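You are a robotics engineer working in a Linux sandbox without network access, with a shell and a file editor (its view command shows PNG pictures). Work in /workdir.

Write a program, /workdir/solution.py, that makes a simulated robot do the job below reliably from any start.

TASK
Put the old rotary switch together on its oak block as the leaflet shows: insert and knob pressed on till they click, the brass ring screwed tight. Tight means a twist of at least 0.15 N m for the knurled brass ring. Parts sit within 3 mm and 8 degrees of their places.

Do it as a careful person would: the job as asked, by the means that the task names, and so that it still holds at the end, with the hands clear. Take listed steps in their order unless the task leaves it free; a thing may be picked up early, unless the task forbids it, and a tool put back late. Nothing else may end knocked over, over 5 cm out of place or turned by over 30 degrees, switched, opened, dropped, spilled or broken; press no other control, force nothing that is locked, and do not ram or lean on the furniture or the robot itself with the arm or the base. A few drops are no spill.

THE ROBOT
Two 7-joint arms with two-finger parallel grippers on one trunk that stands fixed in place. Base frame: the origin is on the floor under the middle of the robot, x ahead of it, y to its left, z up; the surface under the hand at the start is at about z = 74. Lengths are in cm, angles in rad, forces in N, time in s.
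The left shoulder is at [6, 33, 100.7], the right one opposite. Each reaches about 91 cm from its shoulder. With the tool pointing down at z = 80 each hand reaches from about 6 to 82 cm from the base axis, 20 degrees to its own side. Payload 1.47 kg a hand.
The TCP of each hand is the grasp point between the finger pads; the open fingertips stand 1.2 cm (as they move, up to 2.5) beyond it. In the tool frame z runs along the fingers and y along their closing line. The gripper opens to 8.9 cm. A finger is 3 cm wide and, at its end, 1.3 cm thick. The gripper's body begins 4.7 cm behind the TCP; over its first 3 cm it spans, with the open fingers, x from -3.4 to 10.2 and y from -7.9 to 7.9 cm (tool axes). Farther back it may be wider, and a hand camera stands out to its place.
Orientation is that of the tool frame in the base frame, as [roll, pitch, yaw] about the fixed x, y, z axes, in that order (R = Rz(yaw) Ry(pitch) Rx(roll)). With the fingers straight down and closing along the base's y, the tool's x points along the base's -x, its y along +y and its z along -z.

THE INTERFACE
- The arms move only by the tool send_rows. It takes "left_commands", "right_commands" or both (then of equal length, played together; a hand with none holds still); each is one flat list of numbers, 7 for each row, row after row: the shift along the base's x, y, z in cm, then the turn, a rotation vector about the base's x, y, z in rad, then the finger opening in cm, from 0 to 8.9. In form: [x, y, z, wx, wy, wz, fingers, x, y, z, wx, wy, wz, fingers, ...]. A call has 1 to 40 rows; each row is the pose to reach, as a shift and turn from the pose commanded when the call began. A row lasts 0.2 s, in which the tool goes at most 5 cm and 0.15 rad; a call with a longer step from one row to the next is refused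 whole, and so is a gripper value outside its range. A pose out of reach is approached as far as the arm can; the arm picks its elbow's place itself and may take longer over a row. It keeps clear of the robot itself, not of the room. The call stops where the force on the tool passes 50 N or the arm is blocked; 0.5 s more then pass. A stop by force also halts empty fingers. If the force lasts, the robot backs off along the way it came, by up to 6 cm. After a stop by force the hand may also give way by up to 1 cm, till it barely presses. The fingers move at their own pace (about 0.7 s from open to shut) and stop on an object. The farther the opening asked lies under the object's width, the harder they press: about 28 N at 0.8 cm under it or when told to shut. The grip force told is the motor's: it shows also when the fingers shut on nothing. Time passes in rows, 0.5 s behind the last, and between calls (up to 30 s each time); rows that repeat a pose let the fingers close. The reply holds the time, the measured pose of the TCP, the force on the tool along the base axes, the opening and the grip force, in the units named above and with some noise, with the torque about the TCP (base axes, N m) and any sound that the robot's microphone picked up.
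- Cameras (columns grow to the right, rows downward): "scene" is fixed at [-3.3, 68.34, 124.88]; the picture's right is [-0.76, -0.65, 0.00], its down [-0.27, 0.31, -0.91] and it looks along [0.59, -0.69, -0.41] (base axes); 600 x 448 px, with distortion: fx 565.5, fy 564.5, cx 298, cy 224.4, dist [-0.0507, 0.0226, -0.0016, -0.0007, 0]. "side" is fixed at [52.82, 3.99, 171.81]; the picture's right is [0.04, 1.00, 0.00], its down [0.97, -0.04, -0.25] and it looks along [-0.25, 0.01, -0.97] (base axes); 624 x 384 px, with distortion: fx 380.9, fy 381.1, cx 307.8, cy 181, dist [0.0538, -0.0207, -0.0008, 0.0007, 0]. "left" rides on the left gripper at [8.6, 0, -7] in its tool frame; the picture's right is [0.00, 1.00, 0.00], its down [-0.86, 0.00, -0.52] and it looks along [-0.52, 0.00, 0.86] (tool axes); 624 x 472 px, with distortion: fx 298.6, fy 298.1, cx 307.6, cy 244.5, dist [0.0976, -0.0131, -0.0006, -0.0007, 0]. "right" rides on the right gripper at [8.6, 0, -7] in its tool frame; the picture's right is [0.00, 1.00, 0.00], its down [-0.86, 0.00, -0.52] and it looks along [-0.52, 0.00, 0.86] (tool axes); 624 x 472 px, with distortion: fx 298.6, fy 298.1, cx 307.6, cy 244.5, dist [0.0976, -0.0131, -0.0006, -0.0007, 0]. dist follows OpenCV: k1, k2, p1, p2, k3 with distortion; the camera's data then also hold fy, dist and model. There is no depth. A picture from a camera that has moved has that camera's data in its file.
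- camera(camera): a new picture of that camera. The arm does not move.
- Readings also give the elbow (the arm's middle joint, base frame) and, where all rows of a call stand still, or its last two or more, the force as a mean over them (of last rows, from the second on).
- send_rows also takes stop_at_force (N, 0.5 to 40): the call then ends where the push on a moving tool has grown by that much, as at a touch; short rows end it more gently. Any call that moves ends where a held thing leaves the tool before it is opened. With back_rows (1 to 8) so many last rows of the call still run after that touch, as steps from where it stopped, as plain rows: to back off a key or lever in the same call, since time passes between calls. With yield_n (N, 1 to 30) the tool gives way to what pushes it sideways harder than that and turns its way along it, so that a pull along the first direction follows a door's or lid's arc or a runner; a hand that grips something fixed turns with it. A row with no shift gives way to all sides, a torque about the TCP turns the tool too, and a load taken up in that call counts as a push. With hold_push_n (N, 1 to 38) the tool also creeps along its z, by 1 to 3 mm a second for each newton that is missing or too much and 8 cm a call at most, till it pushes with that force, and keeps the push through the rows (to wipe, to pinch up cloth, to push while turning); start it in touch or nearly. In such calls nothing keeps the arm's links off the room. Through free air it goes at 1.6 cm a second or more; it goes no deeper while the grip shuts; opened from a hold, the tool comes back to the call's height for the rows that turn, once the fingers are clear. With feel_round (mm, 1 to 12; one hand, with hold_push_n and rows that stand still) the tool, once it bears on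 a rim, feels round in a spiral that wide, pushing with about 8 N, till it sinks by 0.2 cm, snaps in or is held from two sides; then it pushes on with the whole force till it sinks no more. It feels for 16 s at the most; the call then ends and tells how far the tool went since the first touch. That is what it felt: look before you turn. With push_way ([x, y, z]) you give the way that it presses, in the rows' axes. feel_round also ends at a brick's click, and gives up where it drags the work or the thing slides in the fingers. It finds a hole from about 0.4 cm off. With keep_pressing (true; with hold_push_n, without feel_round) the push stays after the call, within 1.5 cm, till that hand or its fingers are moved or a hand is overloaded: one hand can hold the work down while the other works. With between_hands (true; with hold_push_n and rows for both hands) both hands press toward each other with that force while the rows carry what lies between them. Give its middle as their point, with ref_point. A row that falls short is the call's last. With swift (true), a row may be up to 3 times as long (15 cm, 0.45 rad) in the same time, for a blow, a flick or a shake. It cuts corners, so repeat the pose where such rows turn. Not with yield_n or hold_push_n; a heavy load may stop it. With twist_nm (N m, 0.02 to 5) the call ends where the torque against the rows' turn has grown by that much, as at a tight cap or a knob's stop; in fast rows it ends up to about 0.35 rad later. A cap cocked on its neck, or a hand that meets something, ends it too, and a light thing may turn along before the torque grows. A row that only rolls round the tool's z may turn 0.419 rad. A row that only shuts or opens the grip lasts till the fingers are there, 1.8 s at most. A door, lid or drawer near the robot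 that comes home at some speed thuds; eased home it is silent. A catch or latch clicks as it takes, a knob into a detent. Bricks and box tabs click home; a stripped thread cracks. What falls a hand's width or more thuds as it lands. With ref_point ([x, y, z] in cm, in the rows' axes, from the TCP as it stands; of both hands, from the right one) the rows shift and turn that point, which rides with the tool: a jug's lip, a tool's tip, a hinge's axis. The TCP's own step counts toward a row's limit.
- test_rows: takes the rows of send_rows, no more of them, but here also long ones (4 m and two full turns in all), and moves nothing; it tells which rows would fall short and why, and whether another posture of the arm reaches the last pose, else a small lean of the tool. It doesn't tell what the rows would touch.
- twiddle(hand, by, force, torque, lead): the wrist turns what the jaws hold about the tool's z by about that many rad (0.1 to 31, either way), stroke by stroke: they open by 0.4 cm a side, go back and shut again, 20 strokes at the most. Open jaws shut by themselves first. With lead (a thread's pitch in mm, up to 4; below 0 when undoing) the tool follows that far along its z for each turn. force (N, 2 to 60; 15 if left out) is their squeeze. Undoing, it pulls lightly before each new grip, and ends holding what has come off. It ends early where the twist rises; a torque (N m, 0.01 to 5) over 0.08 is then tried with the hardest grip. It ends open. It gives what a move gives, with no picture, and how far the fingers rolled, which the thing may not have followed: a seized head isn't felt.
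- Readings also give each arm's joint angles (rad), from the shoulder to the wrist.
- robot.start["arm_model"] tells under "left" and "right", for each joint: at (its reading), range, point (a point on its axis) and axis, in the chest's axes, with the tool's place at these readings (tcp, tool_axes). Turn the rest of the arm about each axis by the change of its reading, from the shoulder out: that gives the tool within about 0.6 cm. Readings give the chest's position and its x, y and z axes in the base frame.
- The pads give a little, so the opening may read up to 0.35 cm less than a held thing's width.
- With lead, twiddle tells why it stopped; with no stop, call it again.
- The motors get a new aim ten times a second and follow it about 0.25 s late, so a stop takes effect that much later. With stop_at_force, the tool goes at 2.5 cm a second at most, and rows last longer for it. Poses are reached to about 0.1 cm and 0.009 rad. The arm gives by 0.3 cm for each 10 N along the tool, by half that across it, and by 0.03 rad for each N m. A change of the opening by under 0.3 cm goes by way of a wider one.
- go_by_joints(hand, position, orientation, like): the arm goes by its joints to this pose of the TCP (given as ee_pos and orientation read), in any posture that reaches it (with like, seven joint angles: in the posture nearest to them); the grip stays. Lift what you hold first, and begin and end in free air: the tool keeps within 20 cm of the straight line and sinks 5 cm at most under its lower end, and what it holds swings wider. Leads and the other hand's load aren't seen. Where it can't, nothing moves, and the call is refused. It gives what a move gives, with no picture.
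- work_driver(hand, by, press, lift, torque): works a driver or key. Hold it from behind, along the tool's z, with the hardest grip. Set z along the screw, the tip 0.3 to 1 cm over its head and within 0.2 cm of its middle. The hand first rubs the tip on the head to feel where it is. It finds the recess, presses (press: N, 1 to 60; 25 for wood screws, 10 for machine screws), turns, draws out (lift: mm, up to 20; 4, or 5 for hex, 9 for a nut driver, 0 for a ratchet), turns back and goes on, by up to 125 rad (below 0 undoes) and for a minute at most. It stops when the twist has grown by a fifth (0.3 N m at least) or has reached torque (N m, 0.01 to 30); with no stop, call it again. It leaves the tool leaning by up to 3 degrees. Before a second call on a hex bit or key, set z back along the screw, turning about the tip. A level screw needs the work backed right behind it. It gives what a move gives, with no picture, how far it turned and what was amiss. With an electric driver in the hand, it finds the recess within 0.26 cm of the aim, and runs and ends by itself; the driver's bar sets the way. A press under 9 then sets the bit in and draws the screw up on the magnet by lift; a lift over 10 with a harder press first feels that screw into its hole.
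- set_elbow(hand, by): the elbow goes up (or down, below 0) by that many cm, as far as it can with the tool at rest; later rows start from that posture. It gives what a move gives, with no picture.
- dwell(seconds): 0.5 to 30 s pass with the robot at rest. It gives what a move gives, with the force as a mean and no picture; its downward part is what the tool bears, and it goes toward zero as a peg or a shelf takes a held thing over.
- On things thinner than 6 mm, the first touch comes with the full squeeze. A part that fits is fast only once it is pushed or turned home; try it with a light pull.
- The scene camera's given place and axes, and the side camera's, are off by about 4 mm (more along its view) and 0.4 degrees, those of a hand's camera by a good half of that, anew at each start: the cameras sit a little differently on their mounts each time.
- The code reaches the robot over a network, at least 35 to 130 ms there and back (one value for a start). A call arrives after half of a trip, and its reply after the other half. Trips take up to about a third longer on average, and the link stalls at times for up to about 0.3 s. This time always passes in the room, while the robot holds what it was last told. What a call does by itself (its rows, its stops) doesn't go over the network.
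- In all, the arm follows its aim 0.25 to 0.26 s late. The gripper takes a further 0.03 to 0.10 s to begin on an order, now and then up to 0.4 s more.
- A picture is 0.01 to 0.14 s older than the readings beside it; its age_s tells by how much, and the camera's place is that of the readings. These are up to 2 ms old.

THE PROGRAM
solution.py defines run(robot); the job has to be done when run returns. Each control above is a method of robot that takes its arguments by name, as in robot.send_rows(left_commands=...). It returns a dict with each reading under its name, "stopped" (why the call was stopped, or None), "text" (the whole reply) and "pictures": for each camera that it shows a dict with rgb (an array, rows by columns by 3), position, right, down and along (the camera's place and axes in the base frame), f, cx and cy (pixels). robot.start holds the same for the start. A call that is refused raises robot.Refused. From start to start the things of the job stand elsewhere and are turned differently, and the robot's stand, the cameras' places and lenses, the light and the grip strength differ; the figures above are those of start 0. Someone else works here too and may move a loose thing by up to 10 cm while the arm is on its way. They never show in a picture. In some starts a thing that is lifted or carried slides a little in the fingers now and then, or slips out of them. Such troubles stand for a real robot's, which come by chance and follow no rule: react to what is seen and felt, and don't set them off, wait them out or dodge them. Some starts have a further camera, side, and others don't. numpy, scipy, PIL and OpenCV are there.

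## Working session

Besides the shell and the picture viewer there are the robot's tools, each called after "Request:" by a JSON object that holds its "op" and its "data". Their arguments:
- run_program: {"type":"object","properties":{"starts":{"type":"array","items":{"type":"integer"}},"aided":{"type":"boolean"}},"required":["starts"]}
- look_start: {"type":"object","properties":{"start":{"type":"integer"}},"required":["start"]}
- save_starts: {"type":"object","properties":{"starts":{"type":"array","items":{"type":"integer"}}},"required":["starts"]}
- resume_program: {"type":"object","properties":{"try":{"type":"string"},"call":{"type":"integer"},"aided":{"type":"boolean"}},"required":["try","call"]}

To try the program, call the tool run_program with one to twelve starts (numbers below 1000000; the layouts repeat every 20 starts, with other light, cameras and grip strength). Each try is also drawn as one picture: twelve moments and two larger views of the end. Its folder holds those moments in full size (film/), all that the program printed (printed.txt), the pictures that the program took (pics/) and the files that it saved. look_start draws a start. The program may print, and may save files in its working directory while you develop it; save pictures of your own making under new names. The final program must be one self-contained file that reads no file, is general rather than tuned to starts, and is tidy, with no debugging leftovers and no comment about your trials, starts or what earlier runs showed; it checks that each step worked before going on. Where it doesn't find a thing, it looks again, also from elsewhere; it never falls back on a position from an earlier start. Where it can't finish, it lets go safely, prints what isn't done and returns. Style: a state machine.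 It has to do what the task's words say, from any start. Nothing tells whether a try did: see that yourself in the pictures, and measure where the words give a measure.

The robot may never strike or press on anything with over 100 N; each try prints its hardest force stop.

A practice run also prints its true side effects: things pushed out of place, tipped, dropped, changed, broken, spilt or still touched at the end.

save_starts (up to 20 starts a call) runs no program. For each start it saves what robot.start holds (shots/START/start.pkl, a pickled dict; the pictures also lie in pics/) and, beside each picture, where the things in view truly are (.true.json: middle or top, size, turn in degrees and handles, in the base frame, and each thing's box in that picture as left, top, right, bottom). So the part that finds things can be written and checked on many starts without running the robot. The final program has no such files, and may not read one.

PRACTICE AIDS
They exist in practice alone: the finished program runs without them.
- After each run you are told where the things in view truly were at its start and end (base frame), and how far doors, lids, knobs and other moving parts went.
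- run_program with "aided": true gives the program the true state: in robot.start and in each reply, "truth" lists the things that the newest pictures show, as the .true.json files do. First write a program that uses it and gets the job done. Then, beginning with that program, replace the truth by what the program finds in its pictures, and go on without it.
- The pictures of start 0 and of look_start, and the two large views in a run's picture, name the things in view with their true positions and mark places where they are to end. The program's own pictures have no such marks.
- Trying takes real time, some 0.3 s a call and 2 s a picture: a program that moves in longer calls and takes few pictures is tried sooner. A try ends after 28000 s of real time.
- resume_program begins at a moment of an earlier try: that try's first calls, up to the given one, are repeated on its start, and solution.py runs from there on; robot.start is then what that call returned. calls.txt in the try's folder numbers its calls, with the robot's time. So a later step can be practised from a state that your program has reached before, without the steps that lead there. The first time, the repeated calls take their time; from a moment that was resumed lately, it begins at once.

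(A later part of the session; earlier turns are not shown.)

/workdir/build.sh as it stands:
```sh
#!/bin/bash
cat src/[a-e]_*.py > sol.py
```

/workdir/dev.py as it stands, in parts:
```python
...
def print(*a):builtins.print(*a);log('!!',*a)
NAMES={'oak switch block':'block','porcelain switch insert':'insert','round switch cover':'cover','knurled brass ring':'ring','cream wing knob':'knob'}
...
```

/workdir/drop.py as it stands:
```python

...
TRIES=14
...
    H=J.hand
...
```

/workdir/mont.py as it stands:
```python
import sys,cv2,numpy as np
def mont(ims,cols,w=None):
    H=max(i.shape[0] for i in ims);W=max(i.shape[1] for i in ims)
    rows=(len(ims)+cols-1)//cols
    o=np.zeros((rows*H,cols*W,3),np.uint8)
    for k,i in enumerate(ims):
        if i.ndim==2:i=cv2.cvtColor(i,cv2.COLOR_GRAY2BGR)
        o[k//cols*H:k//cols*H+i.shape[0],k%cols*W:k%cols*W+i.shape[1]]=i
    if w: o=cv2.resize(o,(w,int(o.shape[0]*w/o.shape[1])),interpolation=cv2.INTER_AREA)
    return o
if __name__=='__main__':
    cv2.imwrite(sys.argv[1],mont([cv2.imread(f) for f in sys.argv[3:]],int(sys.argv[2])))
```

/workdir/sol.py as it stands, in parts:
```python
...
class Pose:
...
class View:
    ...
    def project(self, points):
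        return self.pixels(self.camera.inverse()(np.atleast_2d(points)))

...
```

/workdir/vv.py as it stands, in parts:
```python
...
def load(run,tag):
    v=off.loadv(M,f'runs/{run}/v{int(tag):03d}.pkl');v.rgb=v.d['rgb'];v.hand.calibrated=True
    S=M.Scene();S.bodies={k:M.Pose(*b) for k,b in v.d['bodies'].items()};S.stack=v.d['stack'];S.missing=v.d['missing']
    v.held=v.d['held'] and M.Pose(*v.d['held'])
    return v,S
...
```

```bash
cd /workdir && cat dev.py drop.py vv.py sl.py; ls; ls runs | tail -20
```

```text
# ======== dev logging
import pickle,sys,builtins,time,traceback
_LOG=open('log.txt','w',buffering=1)
def log(*a):builtins.print(*a,file=_LOG)
def print(*a):builtins.print(*a);log('!!',*a)
NAMES={'oak switch block':'block','porcelain switch insert':'insert','round switch cover':'cover','knurled brass ring':'ring','cream wing knob':'knob'}
Pose.__repr__=lambda s:f"<{np.round(s.p,2).tolist()} {np.degrees(s.yaw):.1f}>"
def true_poses(r):
    o={}
    for t in r.get('truth') or []:
        if t['name'] in NAMES:
            n=NAMES[t['name']];a=np.radians(t['yaw']);c=np.array(t['centre'],float);c[2]=t['foot_top_z'][0]
            if n=='block': c[:2]-=4.3*np.array([np.cos(a),np.sin(a)])
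            o[n]=upright(c,a);o[n].tl=t['tilt']
    return o
JOB=[None];NPIC=[0]
def who():
    f=sys._getframe(2);o=[]
    while f and len(o)<2:
        if f.f_code.co_name not in('send','note','_note','_look','look','run','_st','<listcomp>','<genexpr>','<lambda>'):o.append(f.f_code.co_name)
        f=f.f_back
    return '<'.join(o)
def show(tag,H):
    r=H.reading;J=JOB[0]
    extra=[l.split(';')[0] for l in r['text'].split('\n') if not l.startswith(('left_','right_','chest','time','left joints','right joints'))]
    T=true_poses(r);tr=''
    st=J.steps[0] if J.steps else ''
    for n in ['block']+(['insert','ring'] if st=='screw' else [st]):
        if n in T:
            q=T[n];tr+=f" {n}={np.round(q.p,2).tolist()}/{np.degrees(q.yaw):.0f}/{q.tl}"
            if n==st and np.linalg.norm(q.p-H.pose.p)<7:tr+=f" inhand={np.round(H.pose.inverse()(q.p),2).tolist()}"
    p=H.pose
    log(f"  [{r['time']:.0f}] {H.name[0]} {tag} {np.round(p.p,2).tolist()} y{np.degrees(p.yaw):.0f} F{H.read('contact_force').tolist()} Tz{H.read('wrist_torque')[2]} o{H.opening} g{H.read('grip_force'):.0f} E{np.round(H.read('elbow')).astype(int).tolist()} j{H.read('joint angles')[6]:.1f}{tr}",'|' if extra else '',*extra)
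_n0,_v0,_a0,_j0,_m0,_fit0=Hand.note,View.__init__,Scene.accept,Job.__init__,Job.measure_held,fit
def _note(H,reply):
    w=who()
    try:return _n0(H,reply)
    finally:show(w,H)
def _view(v,picture,H,tool,opening):
    _v0(v,picture,H,tool,opening);tag=f'v{NPIC[0]:03d}';NPIC[0]+=1;J=JOB[0]
    pickle.dump(dict(jpg=None,rgb=picture['rgb'],f=v.f[0],fy=v.f[1],cx=v.centre[0],cy=v.centre[1],dist=v.dist,tool=(tool.p,tool.R),mount=(H.mount.p,H.mount.R),opening=opening,hand=H.name,truth=H.reading.get('truth'),who=who(),
        bodies={k:(b.p,b.R) for k,b in J.scene.bodies.items()},stack=list(J.scene.stack),missing=set(J.scene.missing),held=J.held and (J.held.p,J.held.R),step=J.steps[0] if J.steps else None),open(tag+'.pkl','wb'))
    log('  LOOK',tag,who())
def _accept(S,name,results,least):
    ok=_a0(S,name,results,least);T=true_poses(JOB[0].hand.reading if JOB[0].hand else JOB[0].robot.start)
    e=f" err={np.round(S.bodies[name].p-T[name].p,2).tolist()}/{np.degrees(wrap(S.bodies[name].yaw-T[name].yaw,np.pi)):.0f}" if ok and name in T else ''
    log('  SEE',sys._getframe(1).f_code.co_name,name,ok,sorted((round(s,2) for s,_ in results),reverse=True)[:3],S.bodies[name] if ok else '',e);return ok
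def _held(J,*a):
    _m0(J,*a);log('  HELD',J.held)
def fit(views,names,bodies,*a,**k):
    m=views[0].hand.mount if views else None
    b,q=_fit0(views,names,bodies,*a,**k);c=sys._getframe(1).f_code.co_name
    if c!='judge':log('  FIT',c,names[0],round(q,2),b[names[0]],*([np.round((m.inverse()@views[0].hand.mount).p,2),len(views)] if k.get('calibrate') else []))
    return b,q
def _init(J,robot):_j0(J,robot);JOB[0]=J
Hand.note,View.__init__,Scene.accept,Job.__init__,Job.measure_held=_note,_view,_accept,_init,_held
def _wrapstate(n):
    f=getattr(Job,n)
    def _st(J):
        log('==',n.upper(),J.steps[0],f'clicks {J.clicks} turns {J.turns:.2f}');return f(J)
    setattr(Job,n,_st)
for _s in State:
    if hasattr(Job,_s.name.lower()):_wrapstate(_s.name.lower())
_run0=run
def run(robot):
    t=time.time()
    try:_run0(robot)
    except Exception:print(traceback.format_exc()[-1200:])
    J=JOB[0];print('sounds',dict(J.sounds),'real',round(time.time()-t),'sim',max(h.reading['time'] for h in J.hands),'pics',NPIC[0])
TRIES=10

# ======== dev: deliberate drops, to practise the recovery
TRIES=14
_drops=Counter();_al=Job.align
DROPS=dict(insert=1,cover=1,ring=1,knob=2);ONLY=None
def _align(J):
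    H=J.hand
    if _drops[J.step]>=DROPS[J.step]: return _al(J)
    _drops[J.step]+=1
    over=_rng.random()<0.4
    for _ in range(200):
        if over: p=J.block([_rng.uniform(-2,5),_rng.uniform(-2.5,2.5),0]);lean=_rng.uniform(-0.3,0.5)
        else: p=np.r_[_rng.uniform(36,50),_rng.uniform(-25,25),0];lean=_rng.uniform(0.5,1.5)
        pose=H.posed([p[0],p[1],_rng.uniform(85,87) if over else _rng.uniform(82,86)],_rng.uniform(-2,2) if over else _rng.uniform(-.7,.7),lean)
        if H.reaches(pose) and H.reaches(pose.at_height(max(86,pose.p[2]))) and J.scene.clearance(pose,8.9)>(1 if over else 4):break
    log('DROP',J.step,'over' if over else 'free',round(lean,2))
    H.travel(pose);H.grip(7.5);H.note(J.robot.dwell(seconds=2))
    raise Setback('dropped on purpose')
Job.align=_align
"""vv.py RUN tags... : picture with outlines + colour classes"""
import sys,pickle,numpy as np,cv2,sol as M,off
from mont import mont
PAL=np.array([(60,120,60),(255,255,255),(170,220,230),(30,90,170),(30,30,90),(0,200,230),(200,60,0),(0,0,0)],np.uint8)
def load(run,tag):
    v=off.loadv(M,f'runs/{run}/v{int(tag):03d}.pkl');v.rgb=v.d['rgb'];v.hand.calibrated=True
    S=M.Scene();S.bodies={k:M.Pose(*b) for k,b in v.d['bodies'].items()};S.stack=v.d['stack'];S.missing=v.d['missing']
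    v.held=v.d['held'] and M.Pose(*v.d['held'])
    return v,S
if __name__=='__main__':
    ims=[];cls='-c' in sys.argv;A=[a for a in sys.argv[2:] if a!='-c']
    for t in A:
        v,S=load(sys.argv[1],t);im=np.ascontiguousarray(v.rgb[...,::-1]);B=S.present
        if v.held:B[v.d['step']]=v.tool@v.held
        for n in B:
            for q in v.outline(n,B,5)[1]:cv2.circle(im,tuple(np.round(q).astype(int).tolist()),0,(255,0,255),-1)
        cv2.putText(im,t+' '+v.d['who'],(5,18),0,.6,(0,255,255),1)
        ims+=[im]+([PAL[v.colours]] if cls else [])
    cv2.imwrite('tmp/g.png',mont(ims,min(len(ims),4 if len(ims)>4 else 2),1600 if len(ims)>4 else None))
import sys,re,os
run,a,b=sys.argv[1:4];drop=sys.argv[4].split(',') if len(sys.argv)>4 else []
f=f'runs/{run}/log.txt'
if not os.path.exists(f):f=f'runs/{run}/printed.txt'
on=False
for l in open(f):
    if not on and re.search(a,l):on=True
    elif on and re.search(b,l):break
    if not on:continue
    l=l.strip().replace('<run','').replace(', ',',');l=re.sub(r'\.0(?=[],])','',l);l=re.sub(r' +',' ',l)
    l=re.sub(r'stopped in row (\d+) \(\w+ hand\): the (\w+).*',r'STOP\1:\2',l)
    if 'E' in drop:l=re.sub(r' E\[[^]]*\] j\S+','',l)
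    if 'b' in drop:l=re.sub(r'block=\[[^]]*\]/(\S+)/\S+',r'b\1',l)
    if 'h' in drop:l=re.sub(r' inhand=\S+','',l)
    if 't' in drop:l=re.sub(r'^\[\d+\] ','',l)
    if 'z' in drop:l=re.sub(r'(\w)\w+=\[[^,]*,[^,]*,([^]]*)\]',r'\1\2',l)
    if 'p' in drop:l=re.sub(r'\[[-\d.]+,[-\d.]+,([\d.]+)\] y',r'z\1 y',l)
    if 'LOOK' in l and 'L' in drop:continue
    print(l[:260])
__pycache__
al.py
build.sh
core.py
dbg.py
dev.py
drop.py
exp1.py
exp2.py
exp3.py
exp4.py
exp5.py
exp6.py
exp7.py
exp8.py
fit0.py
g0.py
lib0.py
log.py
mk.sh
mont.py
off.py
pics
pr.sh
runs
shots
sl.py
slides.py
sol.py
solution.py
src
src_032
st.py
start0
t1.py
t10.py
t2.py
t3.py
t4.py
t5.py
t6.py
t7.py
t8.py
t9.py
tmp
vv.py
xp.py
xq.py
032_start14
032_start15
032_start2
032_start4
032_start5
032_start6
032_start7
032_start8
033_start0
033_start1
033_start10
033_start12
033_start15
033_start16
033_start17
033_start18
033_start19
033_start3
033_start8
033_start9
```

```bash
cd /workdir && for r in runs/033_start*; do echo "== $r"; grep '^!!' $r/log.txt | cut -c1-170 | sort | uniq -c | sort -rn | head -8; done
```

```text
== runs/033_start0
     12 !! insert: stopped (right hand): the arm was blocked (forearm on something outside); the commanded pose is now the measured one
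      1 !! sounds {} real 822 sim 724.4 pics 124
      1 !! insert: stopped (right hand): the arm was blocked; the commanded pose is now the measured one
      1 !! insert: dropped on purpose
      1 !! Not done: insert, cover, ring, screw, knob, check
== runs/033_start1
      7 !! cover: stopped (right hand): the arm was blocked; the commanded pose is now the measured one
      4 !! cover: stopped (right hand): the arm was blocked (forearm on something outside); the commanded pose is now the measured one
      2 !! insert: the insert is nowhere to be seen
      1 !! sounds {'heard': 1, 'snap': 1} real 2709 sim 2766.4 pics 480
      1 !! insert: the insert is not between the fingers
      1 !! insert: out of reach
      1 !! insert: dropped on purpose
      1 !! cover: the cover is nowhere to be seen
== runs/033_start10
      8 !! insert: the insert is not in sight
      1 !! sounds {} real 2708 sim 2682.2 pics 426
      1 !! insert: the insert is nowhere to be seen
      1 !! insert: dropped on purpose
      1 !! Not done: insert, cover, ring, screw, knob, check
== runs/033_start12
      2 !! cover: the cover is nowhere to be seen
      2 !! cover: the cover is not in sight
      1 !! sounds {'heard': 1, 'snap': 1} real 999 sim 971.0 pics 153
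      1 !! insert: it found no way there; nothing moved
      1 !! cover: the cover is not between the fingers
      1 !! cover: dropped on purpose
      1 !! Not done: cover, ring, screw, knob, check
== runs/033_start15
     12 !! insert: stopped (right hand): the arm was blocked (forearm on something outside); the commanded pose is now the measured one
      1 !! sounds {} real 1666 sim 1637.4 pics 257
      1 !! insert: stopped (right hand): the arm was blocked; the commanded pose is now the measured one
      1 !! insert: dropped on purpose
      1 !! Not done: insert, cover, ring, screw, knob, check
== runs/033_start16
      3 !! insert: the insert is nowhere to be seen
      1 !! sounds {'heard': 1, 'thud': 2} real 3184 sim 2990.2 pics 461
      1 !! insert: there is no room to take the insert
      1 !! insert: the insert is not in sight
      1 !! insert: dropped on purpose
      1 !! Not done: insert, cover, ring, screw, knob, check
== runs/033_start17
      8 !! insert: the insert is not in sight
      1 !! sounds {} real 1392 sim 1288.7 pics 215
      1 !! insert: the insert is nowhere to be seen
      1 !! insert: dropped on purpose
      1 !! Not done: insert, cover, ring, screw, knob, check
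== runs/033_start18
      5 !! insert: stopped (right hand): the arm was blocked (forearm on something outside); the commanded pose is now the measured one
      2 !! insert: stopped (right hand): the arm was blocked; the commanded pose is now the measured one
      1 !! sounds {} real 1143 sim 1045.7 pics 150
      1 !! insert: the insert is nowhere to be seen
      1 !! insert: the insert is not in sight
      1 !! insert: dropped on purpose
      1 !! Not done: insert, cover, ring, screw, knob, check
== runs/033_start19
      5 !! knob: there is no room to take the knob
      2 !! knob: the knob is nowhere to be seen
      1 !! sounds {'heard': 2, 'snap': 1, 'thud': 1} real 4206 sim 3879.7 pics 663
      1 !! ring: it found no way there; nothing moved
      1 !! knob: the pictures of the block disagree
      1 !! knob: the knob is not in sight
      1 !! knob: dropped on purpose
      1 !! insert: it found no way there; nothing moved
== runs/033_start3
      3 !! insert: the insert is nowhere to be seen
      1 !! sounds {} real 1946 sim 1858.5 pics 325
      1 !! insert: dropped on purpose
      1 !! Not done: insert, cover, ring, screw, knob, check
== runs/033_start8
     12 !! insert: stopped (right hand): the arm was blocked (forearm on something outside); the commanded pose is now the measured one
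      1 !! sounds {} real 105 sim 119.1 pics 10
      1 !! insert: stopped (right hand): the arm was blocked; the commanded pose is now the measured one
      1 !! insert: dropped on purpose
      1 !! Not done: insert, cover, ring, screw, knob, check
== runs/033_start9
     13 !! ring: there is no room to take the ring
      1 !! sounds {'heard': 1, 'snap': 1} real 1958 sim 1686.2 pics 247
      1 !! ring: dropped on purpose
      1 !! insert: the insert is nowhere to be seen
      1 !! insert: dropped on purpose
      1 !! cover: the cover is nowhere to be seen
      1 !! cover: dropped on purpose
      1 !! Not done: ring, screw, knob, check
```

```bash
cd /workdir && cat off.py; python - <<'E'
import pickle,numpy as np
d=pickle.load(open('shots/0/start.pkl','rb'))
np.set_printoptions(precision=2,suppress=True)
for h in('left','right'):
    m=d['arm_model'][h]
    for k,v in m.items():print(h,k,np.array(v))
E
nproc; free -g
```

```text
import pickle,glob,sys,os
import numpy as np,cv2
from mont import mont
class FH:
    def __init__(s,m): s.mount=m;s.calibrated=False
def loadv(M,f,hand=None):
    d=pickle.load(open(f,'rb'))
    h=hand or FH(M.Pose(*d['mount']))
    v=M.View(d,h,M.Pose(*d['tool']),d['opening']);v.truth=d.get('truth');v.d=d
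    return v
NAMES={'oak switch block':'block','porcelain switch insert':'insert','round switch cover':'cover','knurled brass ring':'ring','cream wing knob':'knob'}
def tposes(M,truth):
    o={}
    for t in truth:
        if t['name'] in NAMES:
            n=NAMES[t['name']];a=np.radians(t['yaw']);c=np.array(t['centre'],float);c[2]=t['foot_top_z'][0]
            if n=='block': c[:2]-=4.3*np.array([np.cos(a),np.sin(a)])
            o[n]=M.upright(c,a)
    return o
def draw(v,names,B,n=450,pad=16):
    u=np.vstack([v.outline(k,B)[1] for k in names])
    if not len(u): return np.zeros((n,n,3),np.uint8)
    lo=u.min(0);hi=u.max(0);m=(lo+hi)/2;k=n/((hi-lo).max()+pad)
    A=np.array([[k,0,n/2-k*m[0]],[0,k,n/2-k*m[1]]])
    im=cv2.warpAffine(np.ascontiguousarray(v.rgb[...,::-1]),A,(n,n),flags=cv2.INTER_CUBIC)
    for q in u: cv2.circle(im,tuple(np.round((A@[*q,1])*8).astype(int).tolist()),9,(255,0,255),-1,cv2.LINE_AA,3)
    return im
left at [ 0.67 -0.33 -0.26  2.11 -0.09  1.35 -2.7 ]
left range [[-3.05  3.05]
 [-2.02  2.06]
 [-3.05  3.05]
 [-0.05  3.16]
 [-3.05  3.05]
 [-1.66  3.11]
 [-3.05  3.05]]
left point [[ 6.   33.    0.  ]
 [ 6.   33.    0.  ]
 [-1.33 38.86 27.76]
 [ 3.27 36.92 29.38]
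 [35.26 22.43 29.43]
 [35.26 22.43 29.43]
 [42.12 19.16 19.74]]
left axis [[ 0.    0.   -1.  ]
 [ 0.62  0.78  0.  ]
 [ 0.25 -0.2  -0.95]
 [ 0.41  0.91 -0.08]
 [-0.88  0.42  0.22]
 [ 0.43  0.9   0.  ]
 [-0.    0.    1.  ]]
left slides [False False False False False False False]
left tcp [42.13 19.17  4.76]
left tool_axes [[-1. -0. -0.]
 [-0.  1.  0.]
 [ 0.  0. -1.]]
right at [ 0.83 -0.34 -0.19  2.08 -0.06  1.4  -2.48]
right range [[-3.05  3.05]
 [-2.02  2.06]
 [-3.05  3.05]
 [-0.05  3.16]
 [-3.05  3.05]
 [-1.66  3.11]
 [-3.05  3.05]]
right point [[  6.   -33.     0.  ]
 [  6.   -33.     0.  ]
 [ -0.56 -40.19  27.64]
 [  3.45 -37.27  29.35]
 [ 31.45 -16.14  31.02]
 [ 31.45 -16.14  31.02]
 [ 37.45 -11.47  21.32]]
right axis [[ 0.    0.    1.  ]
 [-0.74  0.67  0.  ]
 [-0.22 -0.25  0.94]
 [-0.6   0.79  0.06]
 [ 0.78  0.6  -0.17]
 [-0.61  0.79  0.  ]
 [-0.   -0.   -1.  ]]
right slides [False False False False False False False]
right tcp [ 37.44 -11.47   6.34]
right tool_axes [[-1. -0.  0.]
 [-0.  1. -0.]
 [-0. -0. -1.]]
2
               total        used        free      shared  buff/cache   available
Mem:               3           0           3           0           0           3
Swap:              0           0           0
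```

```bash
cd /workdir && for s in 0 8 15 18 1; do echo "== $s"; grep -n -m1 -B7 -A6 'blocked' runs/033_start$s/log.txt | grep -v SEE | cut -c1-150; done; cat runs/033_start8/calls.txt | tail -40 | head -14 | cut -c1-400
```

```text
== 0
223-  [242] r swing<travel [45.87, -24.19, 104.86] y-124 F[0.4, 0.0, -0.2] Tz-0.02 o8.9 g0 E[4, -33, 131] j-0.8 block=[35.22, 10.8, 74.0]/-89/0 insert
224-  [244] r swing<travel [46.82, -29.98, 104.91] y141 F[-0.1, -0.1, -0.4] Tz0.01 o8.9 g0 E[4, -33, 130] j0.7 block=[35.22, 10.8, 74.0]/-89/0 insert=
225-  [247] r swing<travel [47.86, -35.72, 104.91] y46 F[0.8, 0.2, 0.3] Tz-0.02 o8.9 g0 E[5, -33, 130] j2.3 block=[35.22, 10.8, 74.0]/-89/0 insert=[41
226-  LOOK v043 find<locate
227-  [248] r grip<look_round [47.88, -35.71, 104.9] y46 F[0.1, 0.3, -0.2] Tz0.01 o8.9 g0 E[5, -33, 130] j2.3 block=[35.22, 10.8, 74.0]/-89/0 insert=[
228-  [250] r swing<travel [38.92, -30.81, 98.93] y67 F[0.3, -0.2, 1.4] Tz-0.03 o8.9 g0 E[-2, -33, 129] j2.1 block=[35.22, 10.8, 74.0]/-89/0 insert=[4
229-  [252] r swing<travel [30.06, -25.82, 92.99] y93 F[0.5, -0.2, -0.9] Tz0.02 o8.9 g0 E[-7, -40, 127] j2.1 block=[35.22, 10.8, 74.0]/-89/0 insert=[4
230:  [253] r swing<travel [25.29, -22.57, 89.98] y111 F[0.8, -0.1, 0.4] Tz-0.03 o8.9 g0 E[-7, -44, 125] j2.1 block=[35.22, 10.8, 74.0]/-89/0 insert=[
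231-!! insert: stopped (right hand): the arm was blocked (forearm on something outside); the commanded pose is now the measured one
232-== RECOVER insert clicks 0 turns 0.00
233-  [254] r grip<back_off [25.29, -22.56, 89.99] y111 F[0.3, 0.9, -0.5] Tz0.0 o8.9 g0 E[-7, -44, 125] j2.1 block=[35.22, 10.8, 74.0]/-89/0 insert=[4
234-== LOCATE insert clicks 0 turns 0.00
235-  [257] r swing<travel [25.23, -22.45, 90.05] y116 F[0.7, -0.3, -0.1] Tz0.03 o8.9 g0 E[-8, -43, 125] j1.9 block=[35.22, 10.8, 74.0]/-89/0 insert=[
236-!! insert: stopped (right hand): the arm was blocked (forearm on something outside); the commanded pose is now the measured one
== 8
67-== LOCATE insert clicks 0 turns 0.00
68-  [73] l swing<travel [36.14, -7.07, 90.57] y55 F[0.1, 0.3, -0.3] Tz-0.01 o8.87 g0 E[12, 25, 129] j-1.3 block=[36.25, -22.99, 74.0]/52/0 insert=[38
69-  [74] l swing<travel [33.65, 4.44, 94.21] y80 F[0.4, -0.7, 0.8] Tz-0.03 o8.87 g0 E[5, 34, 130] j-1.0 block=[36.25, -22.99, 74.0]/52/0 insert=[38.0
70-  [75] l swing<travel [31.03, 15.94, 97.8] y110 F[0.2, 0.1, 0.1] Tz0.02 o8.87 g0 E[-5, 40, 128] j-0.6 block=[36.25, -22.99, 74.0]/52/0 insert=[38.0
71-  [76] l swing<travel [28.52, 27.51, 101.37] y148 F[-0.5, -0.8, -0.1] Tz0.01 o8.87 g0 E[-13, 38, 123] j-0.3 block=[36.25, -22.99, 74.0]/52/0 insert
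72-  [78] l swing<travel [25.98, 39.04, 104.96] y-163 F[-0.3, -0.2, -0.5] Tz-0.01 o8.87 g0 E[-14, 27, 122] j0.0 block=[36.25, -22.99, 74.0]/52/0 inser
73-  [80] r swing<travel [25.59, -31.08, 104.91] y-133 F[0.7, 0.4, 0.0] Tz0.01 o8.9 g0 E[-15, -35, 121] j-0.7 block=[36.25, -22.99, 74.0]/52/0 insert=
74:  [81] r swing<travel [25.72, -29.35, 104.91] y-118 F[0.4, 0.3, -0.7] Tz-0.01 o8.9 g0 E[-15, -37, 121] j-0.9 block=[36.25, -22.99, 74.0]/52/0 inser
75-!! insert: stopped (right hand): the arm was blocked (forearm on something outside); the commanded pose is now the measured one
76-== RECOVER insert clicks 0 turns 0.00
77-  [82] r grip<back_off [25.72, -29.35, 104.9] y-118 F[-0.8, 0.1, 0.0] Tz-0.01 o8.9 g0 E[-15, -37, 121] j-0.9 block=[36.25, -22.99, 74.0]/52/0 inser
78-== LOCATE insert clicks 0 turns 0.00
79-  [83] r swing<travel [25.82, -29.42, 104.93] y-117 F[-0.3, 0.2, -0.3] Tz-0.02 o8.9 g0 E[-16, -36, 121] j-0.9 block=[36.25, -22.99, 74.0]/52/0 inse
80-!! insert: stopped (right hand): the arm was blocked (forearm on something outside); the commanded pose is now the measured one
== 15
222-  [244] r swing<travel [46.43, -23.88, 104.7] y-123 F[-0.1, 0.3, 0.2] Tz0.0 o8.94 g0 E[5, -33, 130] j-0.8 block=[47.02, 22.77, 74.0]/-145/0 insert
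223-  [246] r swing<travel [47.2, -29.41, 104.71] y141 F[0.6, 0.2, -0.1] Tz0.0 o8.94 g0 E[5, -33, 130] j0.8 block=[47.02, 22.77, 74.0]/-145/0 insert=[
224-  [249] r swing<travel [48.06, -34.97, 104.72] y45 F[1.2, 0.2, 0.3] Tz-0.01 o8.94 g0 E[5, -33, 131] j2.3 block=[47.02, 22.77, 74.0]/-145/0 insert=
225-  LOOK v041 find<locate
226-  [250] r grip<look_round [48.05, -34.95, 104.73] y46 F[0.5, 0.5, 0.6] Tz-0.01 o8.94 g0 E[5, -33, 131] j2.3 block=[47.02, 22.77, 74.0]/-145/0 inse
227-  [252] r swing<travel [38.88, -30.13, 98.67] y67 F[-0.6, 0.8, 0.5] Tz-0.03 o8.94 g0 E[-2, -34, 130] j2.2 block=[47.02, 22.77, 74.0]/-145/0 insert
228-  [253] r swing<travel [29.71, -25.37, 92.7] y93 F[0.6, -0.2, -0.2] Tz0.0 o8.94 g0 E[-7, -40, 127] j2.1 block=[47.02, 22.77, 74.0]/-145/0 insert=[
229:  [255] r swing<travel [25.14, -22.35, 89.7] y111 F[0.0, -0.4, 0.4] Tz0.0 o8.94 g0 E[-7, -43, 125] j2.1 block=[47.02, 22.77, 74.0]/-145/0 insert=[
230-!! insert: stopped (right hand): the arm was blocked (forearm on something outside); the commanded pose is now the measured one
231-== RECOVER insert clicks 0 turns 0.00
232-  [256] r grip<back_off [25.15, -22.35, 89.71] y111 F[0.1, 0.9, 0.5] Tz-0.01 o8.94 g0 E[-7, -43, 125] j2.1 block=[47.02, 22.77, 74.0]/-145/0 inser
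233-== LOCATE insert clicks 0 turns 0.00
234-  [259] r swing<travel [26.97, -19.42, 92.27] y162 F[-0.1, -0.7, 0.0] Tz0.0 o8.94 g0 E[-10, -43, 124] j1.0 block=[47.02, 22.77, 74.0]/-145/0 inser
235-!! insert: stopped (right hand): the arm was blocked (forearm on something outside); the commanded pose is now the measured one
== 18
904-== LOCATE insert clicks 0 turns 0.00
905-  [1014] l swing<travel [33.26, -4.79, 91.37] y27 F[0.7, 0.2, -1.2] Tz-0.01 o8.11 g0 E[10, 28, 130] j-1.7 block=[42.24, -19.81, 74.0]/73/0 insert=
906-  [1016] l swing<travel [31.42, 6.17, 94.76] y59 F[0.0, 0.4, 1.0] Tz-0.03 o8.11 g0 E[3, 36, 130] j-1.3 block=[42.24, -19.81, 74.0]/73/0 insert=[35
907-  [1017] l swing<travel [29.6, 17.11, 98.23] y97 F[0.1, -0.1, -0.3] Tz-0.03 o8.11 g0 E[-6, 41, 127] j-0.9 block=[42.24, -19.81, 74.0]/73/0 insert=
908-  [1018] l swing<travel [27.72, 28.08, 101.57] y143 F[-0.9, 0.0, -0.7] Tz-0.01 o8.11 g0 E[-14, 38, 123] j-0.4 block=[42.24, -19.81, 74.0]/73/0 ins
909-  [1019] l swing<travel [25.96, 39.08, 105.03] y-163 F[-0.1, 0.3, -0.1] Tz0.0 o8.11 g0 E[-14, 27, 122] j0.0 block=[42.24, -19.81, 74.0]/73/0 inser
910-  [1022] r swing<travel [24.34, -30.79, 104.9] y-132 F[0.1, 0.0, -0.2] Tz0.01 o8.87 g0 E[-17, -36, 120] j-0.7 block=[42.24, -19.81, 74.0]/73/0 ins
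911:  [1024] r swing<travel [23.44, -24.4, 104.81] y-81 F[-0.8, 0.0, -0.1] Tz0.05 o8.87 g0 E[-15, -41, 121] j-1.3 block=[42.24, -19.81, 74.0]/73/0 ins
912-!! insert: stopped (right hand): the arm was blocked (forearm on something outside); the commanded pose is now the measured one
913-== RECOVER insert clicks 0 turns 0.00
914-  [1025] r grip<back_off [23.44, -24.4, 104.81] y-81 F[-0.1, 0.0, 0.5] Tz0.02 o8.87 g0 E[-15, -41, 121] j-1.3 block=[42.24, -19.81, 74.0]/73/0 ins
915-== LOCATE insert clicks 0 turns 0.00
916-  [1026] r swing<travel [23.45, -22.56, 104.86] y-67 F[0.3, -0.2, 0.3] Tz0.0 o8.87 g0 E[-13, -43, 121] j-1.5 block=[42.24, -19.81, 74.0]/73/0 inse
917-!! insert: stopped (right hand): the arm was blocked (forearm on something outside); the commanded pose is now the measured one
== 1
1800-  [1885] l swing<travel [45.59, 18.2, 104.77] y28 F[-0.3, 0.1, -0.1] Tz0.0 o8.87 g0 E[6, 33, 131] j-2.3 block=[38.6, -2.08, 74.0]/-28/0 cover=[39
1801-  LOOK v339 find<locate
1802-  [1887] l swing<travel [39.05, 25.22, 104.91] y79 F[-0.4, 0.1, 1.3] Tz0.01 o8.87 g0 E[-3, 35, 129] j-1.5 block=[38.6, -2.08, 74.0]/-28/0 cover=[
1803-  [1889] l swing<travel [32.48, 32.15, 104.95] y134 F[-0.3, 0.2, -0.2] Tz-0.02 o8.87 g0 E[-10, 34, 126] j-0.8 block=[38.6, -2.08, 74.0]/-28/0 cov
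1804-  [1890] l swing<travel [26.03, 39.0, 104.97] y-163 F[-0.5, -0.2, 0.0] Tz0.01 o8.87 g0 E[-14, 27, 122] j-0.0 block=[38.6, -2.08, 74.0]/-28/0 cove
1805-  [1892] r grip<look_round [26.02, -38.99, 105.01] y163 F[0.5, -0.1, 0.2] Tz-0.02 o8.89 g0 E[-14, -27, 122] j0.0 block=[38.6, -2.08, 74.0]/-28/0 
1806-  [1893] r swing<travel [22.13, -27.49, 104.79] y-119 F[-0.4, -0.9, -0.8] Tz0.01 o8.89 g0 E[-16, -41, 118] j-0.7 block=[38.6, -2.08, 74.0]/-28/0 
1807:  [1895] r swing<travel [22.03, -25.46, 104.8] y-105 F[1.1, 0.3, -0.2] Tz0.0 o8.89 g0 E[-16, -41, 119] j-0.9 block=[38.6, -2.08, 74.0]/-28/0 cove
1808-!! cover: stopped (right hand): the arm was blocked (forearm on something outside); the commanded pose is now the measured one
1809-== RECOVER cover clicks 1 turns 0.00
1810-  [1896] r grip<back_off [22.03, -25.45, 104.8] y-105 F[0.2, 0.0, -0.1] Tz0.0 o8.89 g0 E[-16, -41, 119] j-0.9 block=[38.6, -2.08, 74.0]/-28/0 cov
1811-== LOCATE cover clicks 1 turns 0.00
1812-  [1898] r swing<travel [23.12, -22.4, 105.06] y-87 F[0.3, 0.5, -0.1] Tz0.01 o8.89 g0 E[-13, -43, 121] j-1.1 block=[38.6, -2.08, 74.0]/-28/0 cove
1813-!! cover: stopped (right hand): the arm was blocked; the commanded pose is now the measured one
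37 62.8 s go_by_joints
38 64.9 s go_by_joints
39 66.5 s send_rows
40 69.0 s dwell
41 70.2 s send_rows
42 71.4 s send_rows
43 72.8 s go_by_joints
44 74.0 s go_by_joints
45 75.2 s go_by_joints
46 76.4 s go_by_joints
47 77.8 s go_by_joints
48 79.5 s go_by_joints
49 80.7 s go_by_joints
50 81.6 s send_rows
```

View /workdir/start0/pics/000_scene.png

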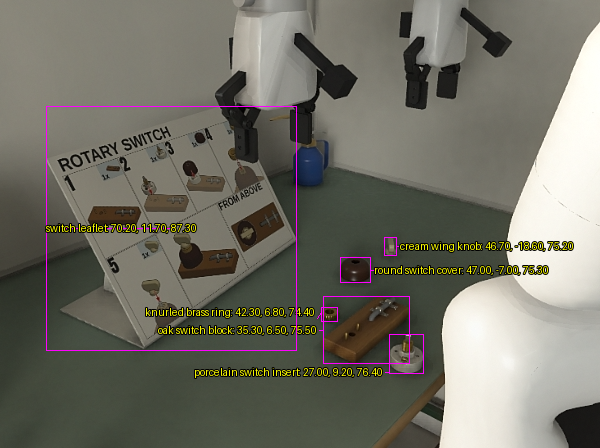

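```bash
cd /workdir && ./build.sh && cat > groups.py <<'E'
"""collect look_round<find groups"""
import pickle,glob,sys,os,numpy as np,re
import sol as M,off
out=[]
for run in sorted(glob.glob('runs/'+sys.argv[1]+'_start*')):
    cur=[];prev=None
    fs=sorted(glob.glob(run+'/v*.pkl'))
    def flush():
        global cur
        if len(cur)>1:
            d=cur[0][1];name=d['step']
            # spot = intersection of the optical axes
            A=np.zeros((3,3));b=np.zeros(3)
            for f,e in cur:
                c=M.Pose(*e['tool'])@M.Pose(*e['mount']);P=np.eye(3)-np.outer(c.R[:,2],c.R[:,2]);A+=P;b+=P@c.p
            spot=np.linalg.solve(A,b)
            T=[t for f,e in cur for t in (e['truth'] or []) if off.NAMES.get(t['name'])==name]
            t=T[0] if T else None
            out.append(dict(run=run[5:],tags=[int(f[-7:-4]) for f,e in cur],name=name,spot=spot,truth=t,true=bool(t and np.linalg.norm((spot-t['centre'])[:2])<4)))
        cur=[]
    for f in fs:
        d=pickle.load(open(f,'rb'));d.pop('rgb')
        if d['who'].startswith('look_round<find'):
            if len(cur)==4:flush()
            cur.append((f,d))
        else:flush()
    flush()
pickle.dump(out,open(f'tmp/groups{sys.argv[1]}.pkl','wb'))
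from collections import Counter
print(len(out),sum(g['true'] for g in out))
c=Counter((g['run'],g['name'],tuple(np.round(g['truth']['centre'],0)),round(g['truth']['tilt'])) for g in out if g['true'])
for k,v in c.items():print(k,v)
print(Counter((g['run'],g['name'],tuple(np.round(g['spot'][:2]/3)*3)) for g in out if not g['true']).most_common(40))
print(out[0]['truth'])
E
python groups.py 033 | sed 's/np.float64//g'
```

```text
570 104
('033_start0', 'insert', ((41.0), (-16.0), (76.0)), 0) 6
('033_start1', 'insert', ((33.0), (8.0), (76.0)), 0) 4
('033_start1', 'insert', ((42.0), (-12.0), (76.0)), 0) 2
('033_start1', 'cover', ((40.0), (9.0), (75.0)), 180) 8
('033_start10', 'insert', ((47.0), (-22.0), (76.0)), 90) 18
('033_start12', 'cover', ((46.0), (9.0), (75.0)), 180) 7
('033_start15', 'insert', ((50.0), (-13.0), (76.0)), 0) 10
('033_start17', 'insert', ((46.0), (2.0), (75.0)), 124) 11
('033_start18', 'insert', ((35.0), (-16.0), (76.0)), 90) 6
('033_start19', 'cover', ((55.0), (-25.0), (75.0)), 0) 2
('033_start3', 'insert', ((47.0), (0.0), (76.0)), 138) 9
('033_start3', 'insert', ((46.0), (9.0), (76.0)), 122) 3
('033_start9', 'insert', ((56.0), (5.0), (79.0)), 21) 1
('033_start9', 'insert', ((47.0), (18.0), (76.0)), 0) 2
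('033_start9', 'cover', ((45.0), (-18.0), (75.0)), 0) 2
('033_start9', 'ring', ((54.0), (2.0), (76.0)), 180) 13
[(('033_start10', 'insert', ((48.0), (-9.0))), 18), (('033_start15', 'insert', ((45.0), (18.0))), 12), (('033_start19', 'knob', ((45.0), (3.0))), 10), (('033_start19', 'knob', ((48.0), (-3.0))), 9), (('033_start1', 'cover', ((42.0), (-3.0))), 8), (('033_start19', 'knob', ((42.0), (-0.0))), 8), (('033_start10', 'insert', ((39.0), (51.0))), 7), (('033_start15', 'insert', ((51.0), (0.0))), 7), (('033_start19', 'knob', ((42.0), (-3.0))), 7), (('033_start19', 'knob', ((39.0), (-9.0))), 7), (('033_start19', 'knob', ((48.0), (-6.0))), 7), (('033_start19', 'knob', ((42.0), (-12.0))), 7), (('033_start3', 'insert', ((54.0), (-12.0))), 7), (('033_start16', 'insert', ((30.0), (3.0))), 6), (('033_start16', 'insert', ((39.0), (-18.0))), 6), (('033_start19', 'knob', ((45.0), (-9.0))), 6), (('033_start19', 'knob', ((42.0), (-9.0))), 6), (('033_start3', 'insert', ((57.0), (9.0))), 6), (('033_start1', 'insert', ((42.0), (-0.0))), 5), (('033_start1', 'insert', ((42.0), (-6.0))), 5), (('033_start1', 'cover', ((36.0), (0.0))), 5), (('033_start1', 'cover', ((45.0), (-6.0))), 5), (('033_start10', 'insert', ((36.0), (-6.0))), 5), (('033_start16', 'insert', ((36.0), (3.0))), 5), (('033_start19', 'knob', ((27.0), (-30.0))), 5), (('033_start0', 'insert', ((48.0), (-9.0))), 4), (('033_start1', 'insert', ((45.0), (-3.0))), 4), (('033_start15', 'insert', ((48.0), (24.0))), 4), (('033_start15', 'insert', ((51.0), (-3.0))), 4), (('033_start16', 'insert', ((21.0), (12.0))), 4), (('033_start16', 'insert', ((33.0), (9.0))), 4), (('033_start16', 'insert', ((39.0), (-21.0))), 4), (('033_start17', 'insert', ((51.0), (-9.0))), 4), (('033_start18', 'insert', ((42.0), (-15.0))), 4), (('033_start19', 'knob',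 ((42.0), (3.0))), 4), (('033_start19', 'knob', ((42.0), (-6.0))), 4), (('033_start0', 'insert', ((39.0), (9.0))), 3), (('033_start1', 'insert', ((42.0), (-18.0))), 3), (('033_start1', 'insert', ((24.0), (36.0))), 3), (('033_start1', 'insert', ((42.0), (-3.0))), 3)]
{'name': 'porcelain switch insert', 'centre': [41.3, -15.7, 76.4], 'size': [4.6, 4.6, 4.9], 'yaw': 71.0, 'tilt': 0, 'foot_top_z': [74.0, 78.9]}
```

```bash
cd /workdir && python - <<'E'
import pickle,numpy as np,cv2,vv,sol as M
from mont import mont
G=pickle.load(open('tmp/groups033.pkl','rb'))
want=[('033_start10','insert',48,-9),('033_start15','insert',45,18),('033_start19','knob',45,3),('033_start1','cover',42,-3),('033_start3','insert',54,-12),('033_start16','insert',30,3)]
ims=[]
for r,n,x,y in want:
    g=next(g for g in G if g['run']==r and g['name']==n and abs(g['spot'][0]-x)<1.6 and abs(g['spot'][1]-y)<1.6)
    t=g['tags'][0]
    while True:
        t-=1;v,S=vv.load(r,t)
        if v.d['who'].startswith('find'):break
    im=np.ascontiguousarray(v.rgb[...,::-1]);c=vv.PAL[v.colours].copy()
    q=tuple(np.round(v.project(g['spot'])[0]).astype(int).tolist())
    for i in(im,c):cv2.circle(i,q,25,(255,0,255),1)
    cv2.putText(im,f'{r} {n} {t}',(5,18),0,.6,(0,255,255),1)
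    ims+=[im,c]
cv2.imwrite('tmp/g.png',mont(ims,4,1800))
E
```

```text
(no output)
```

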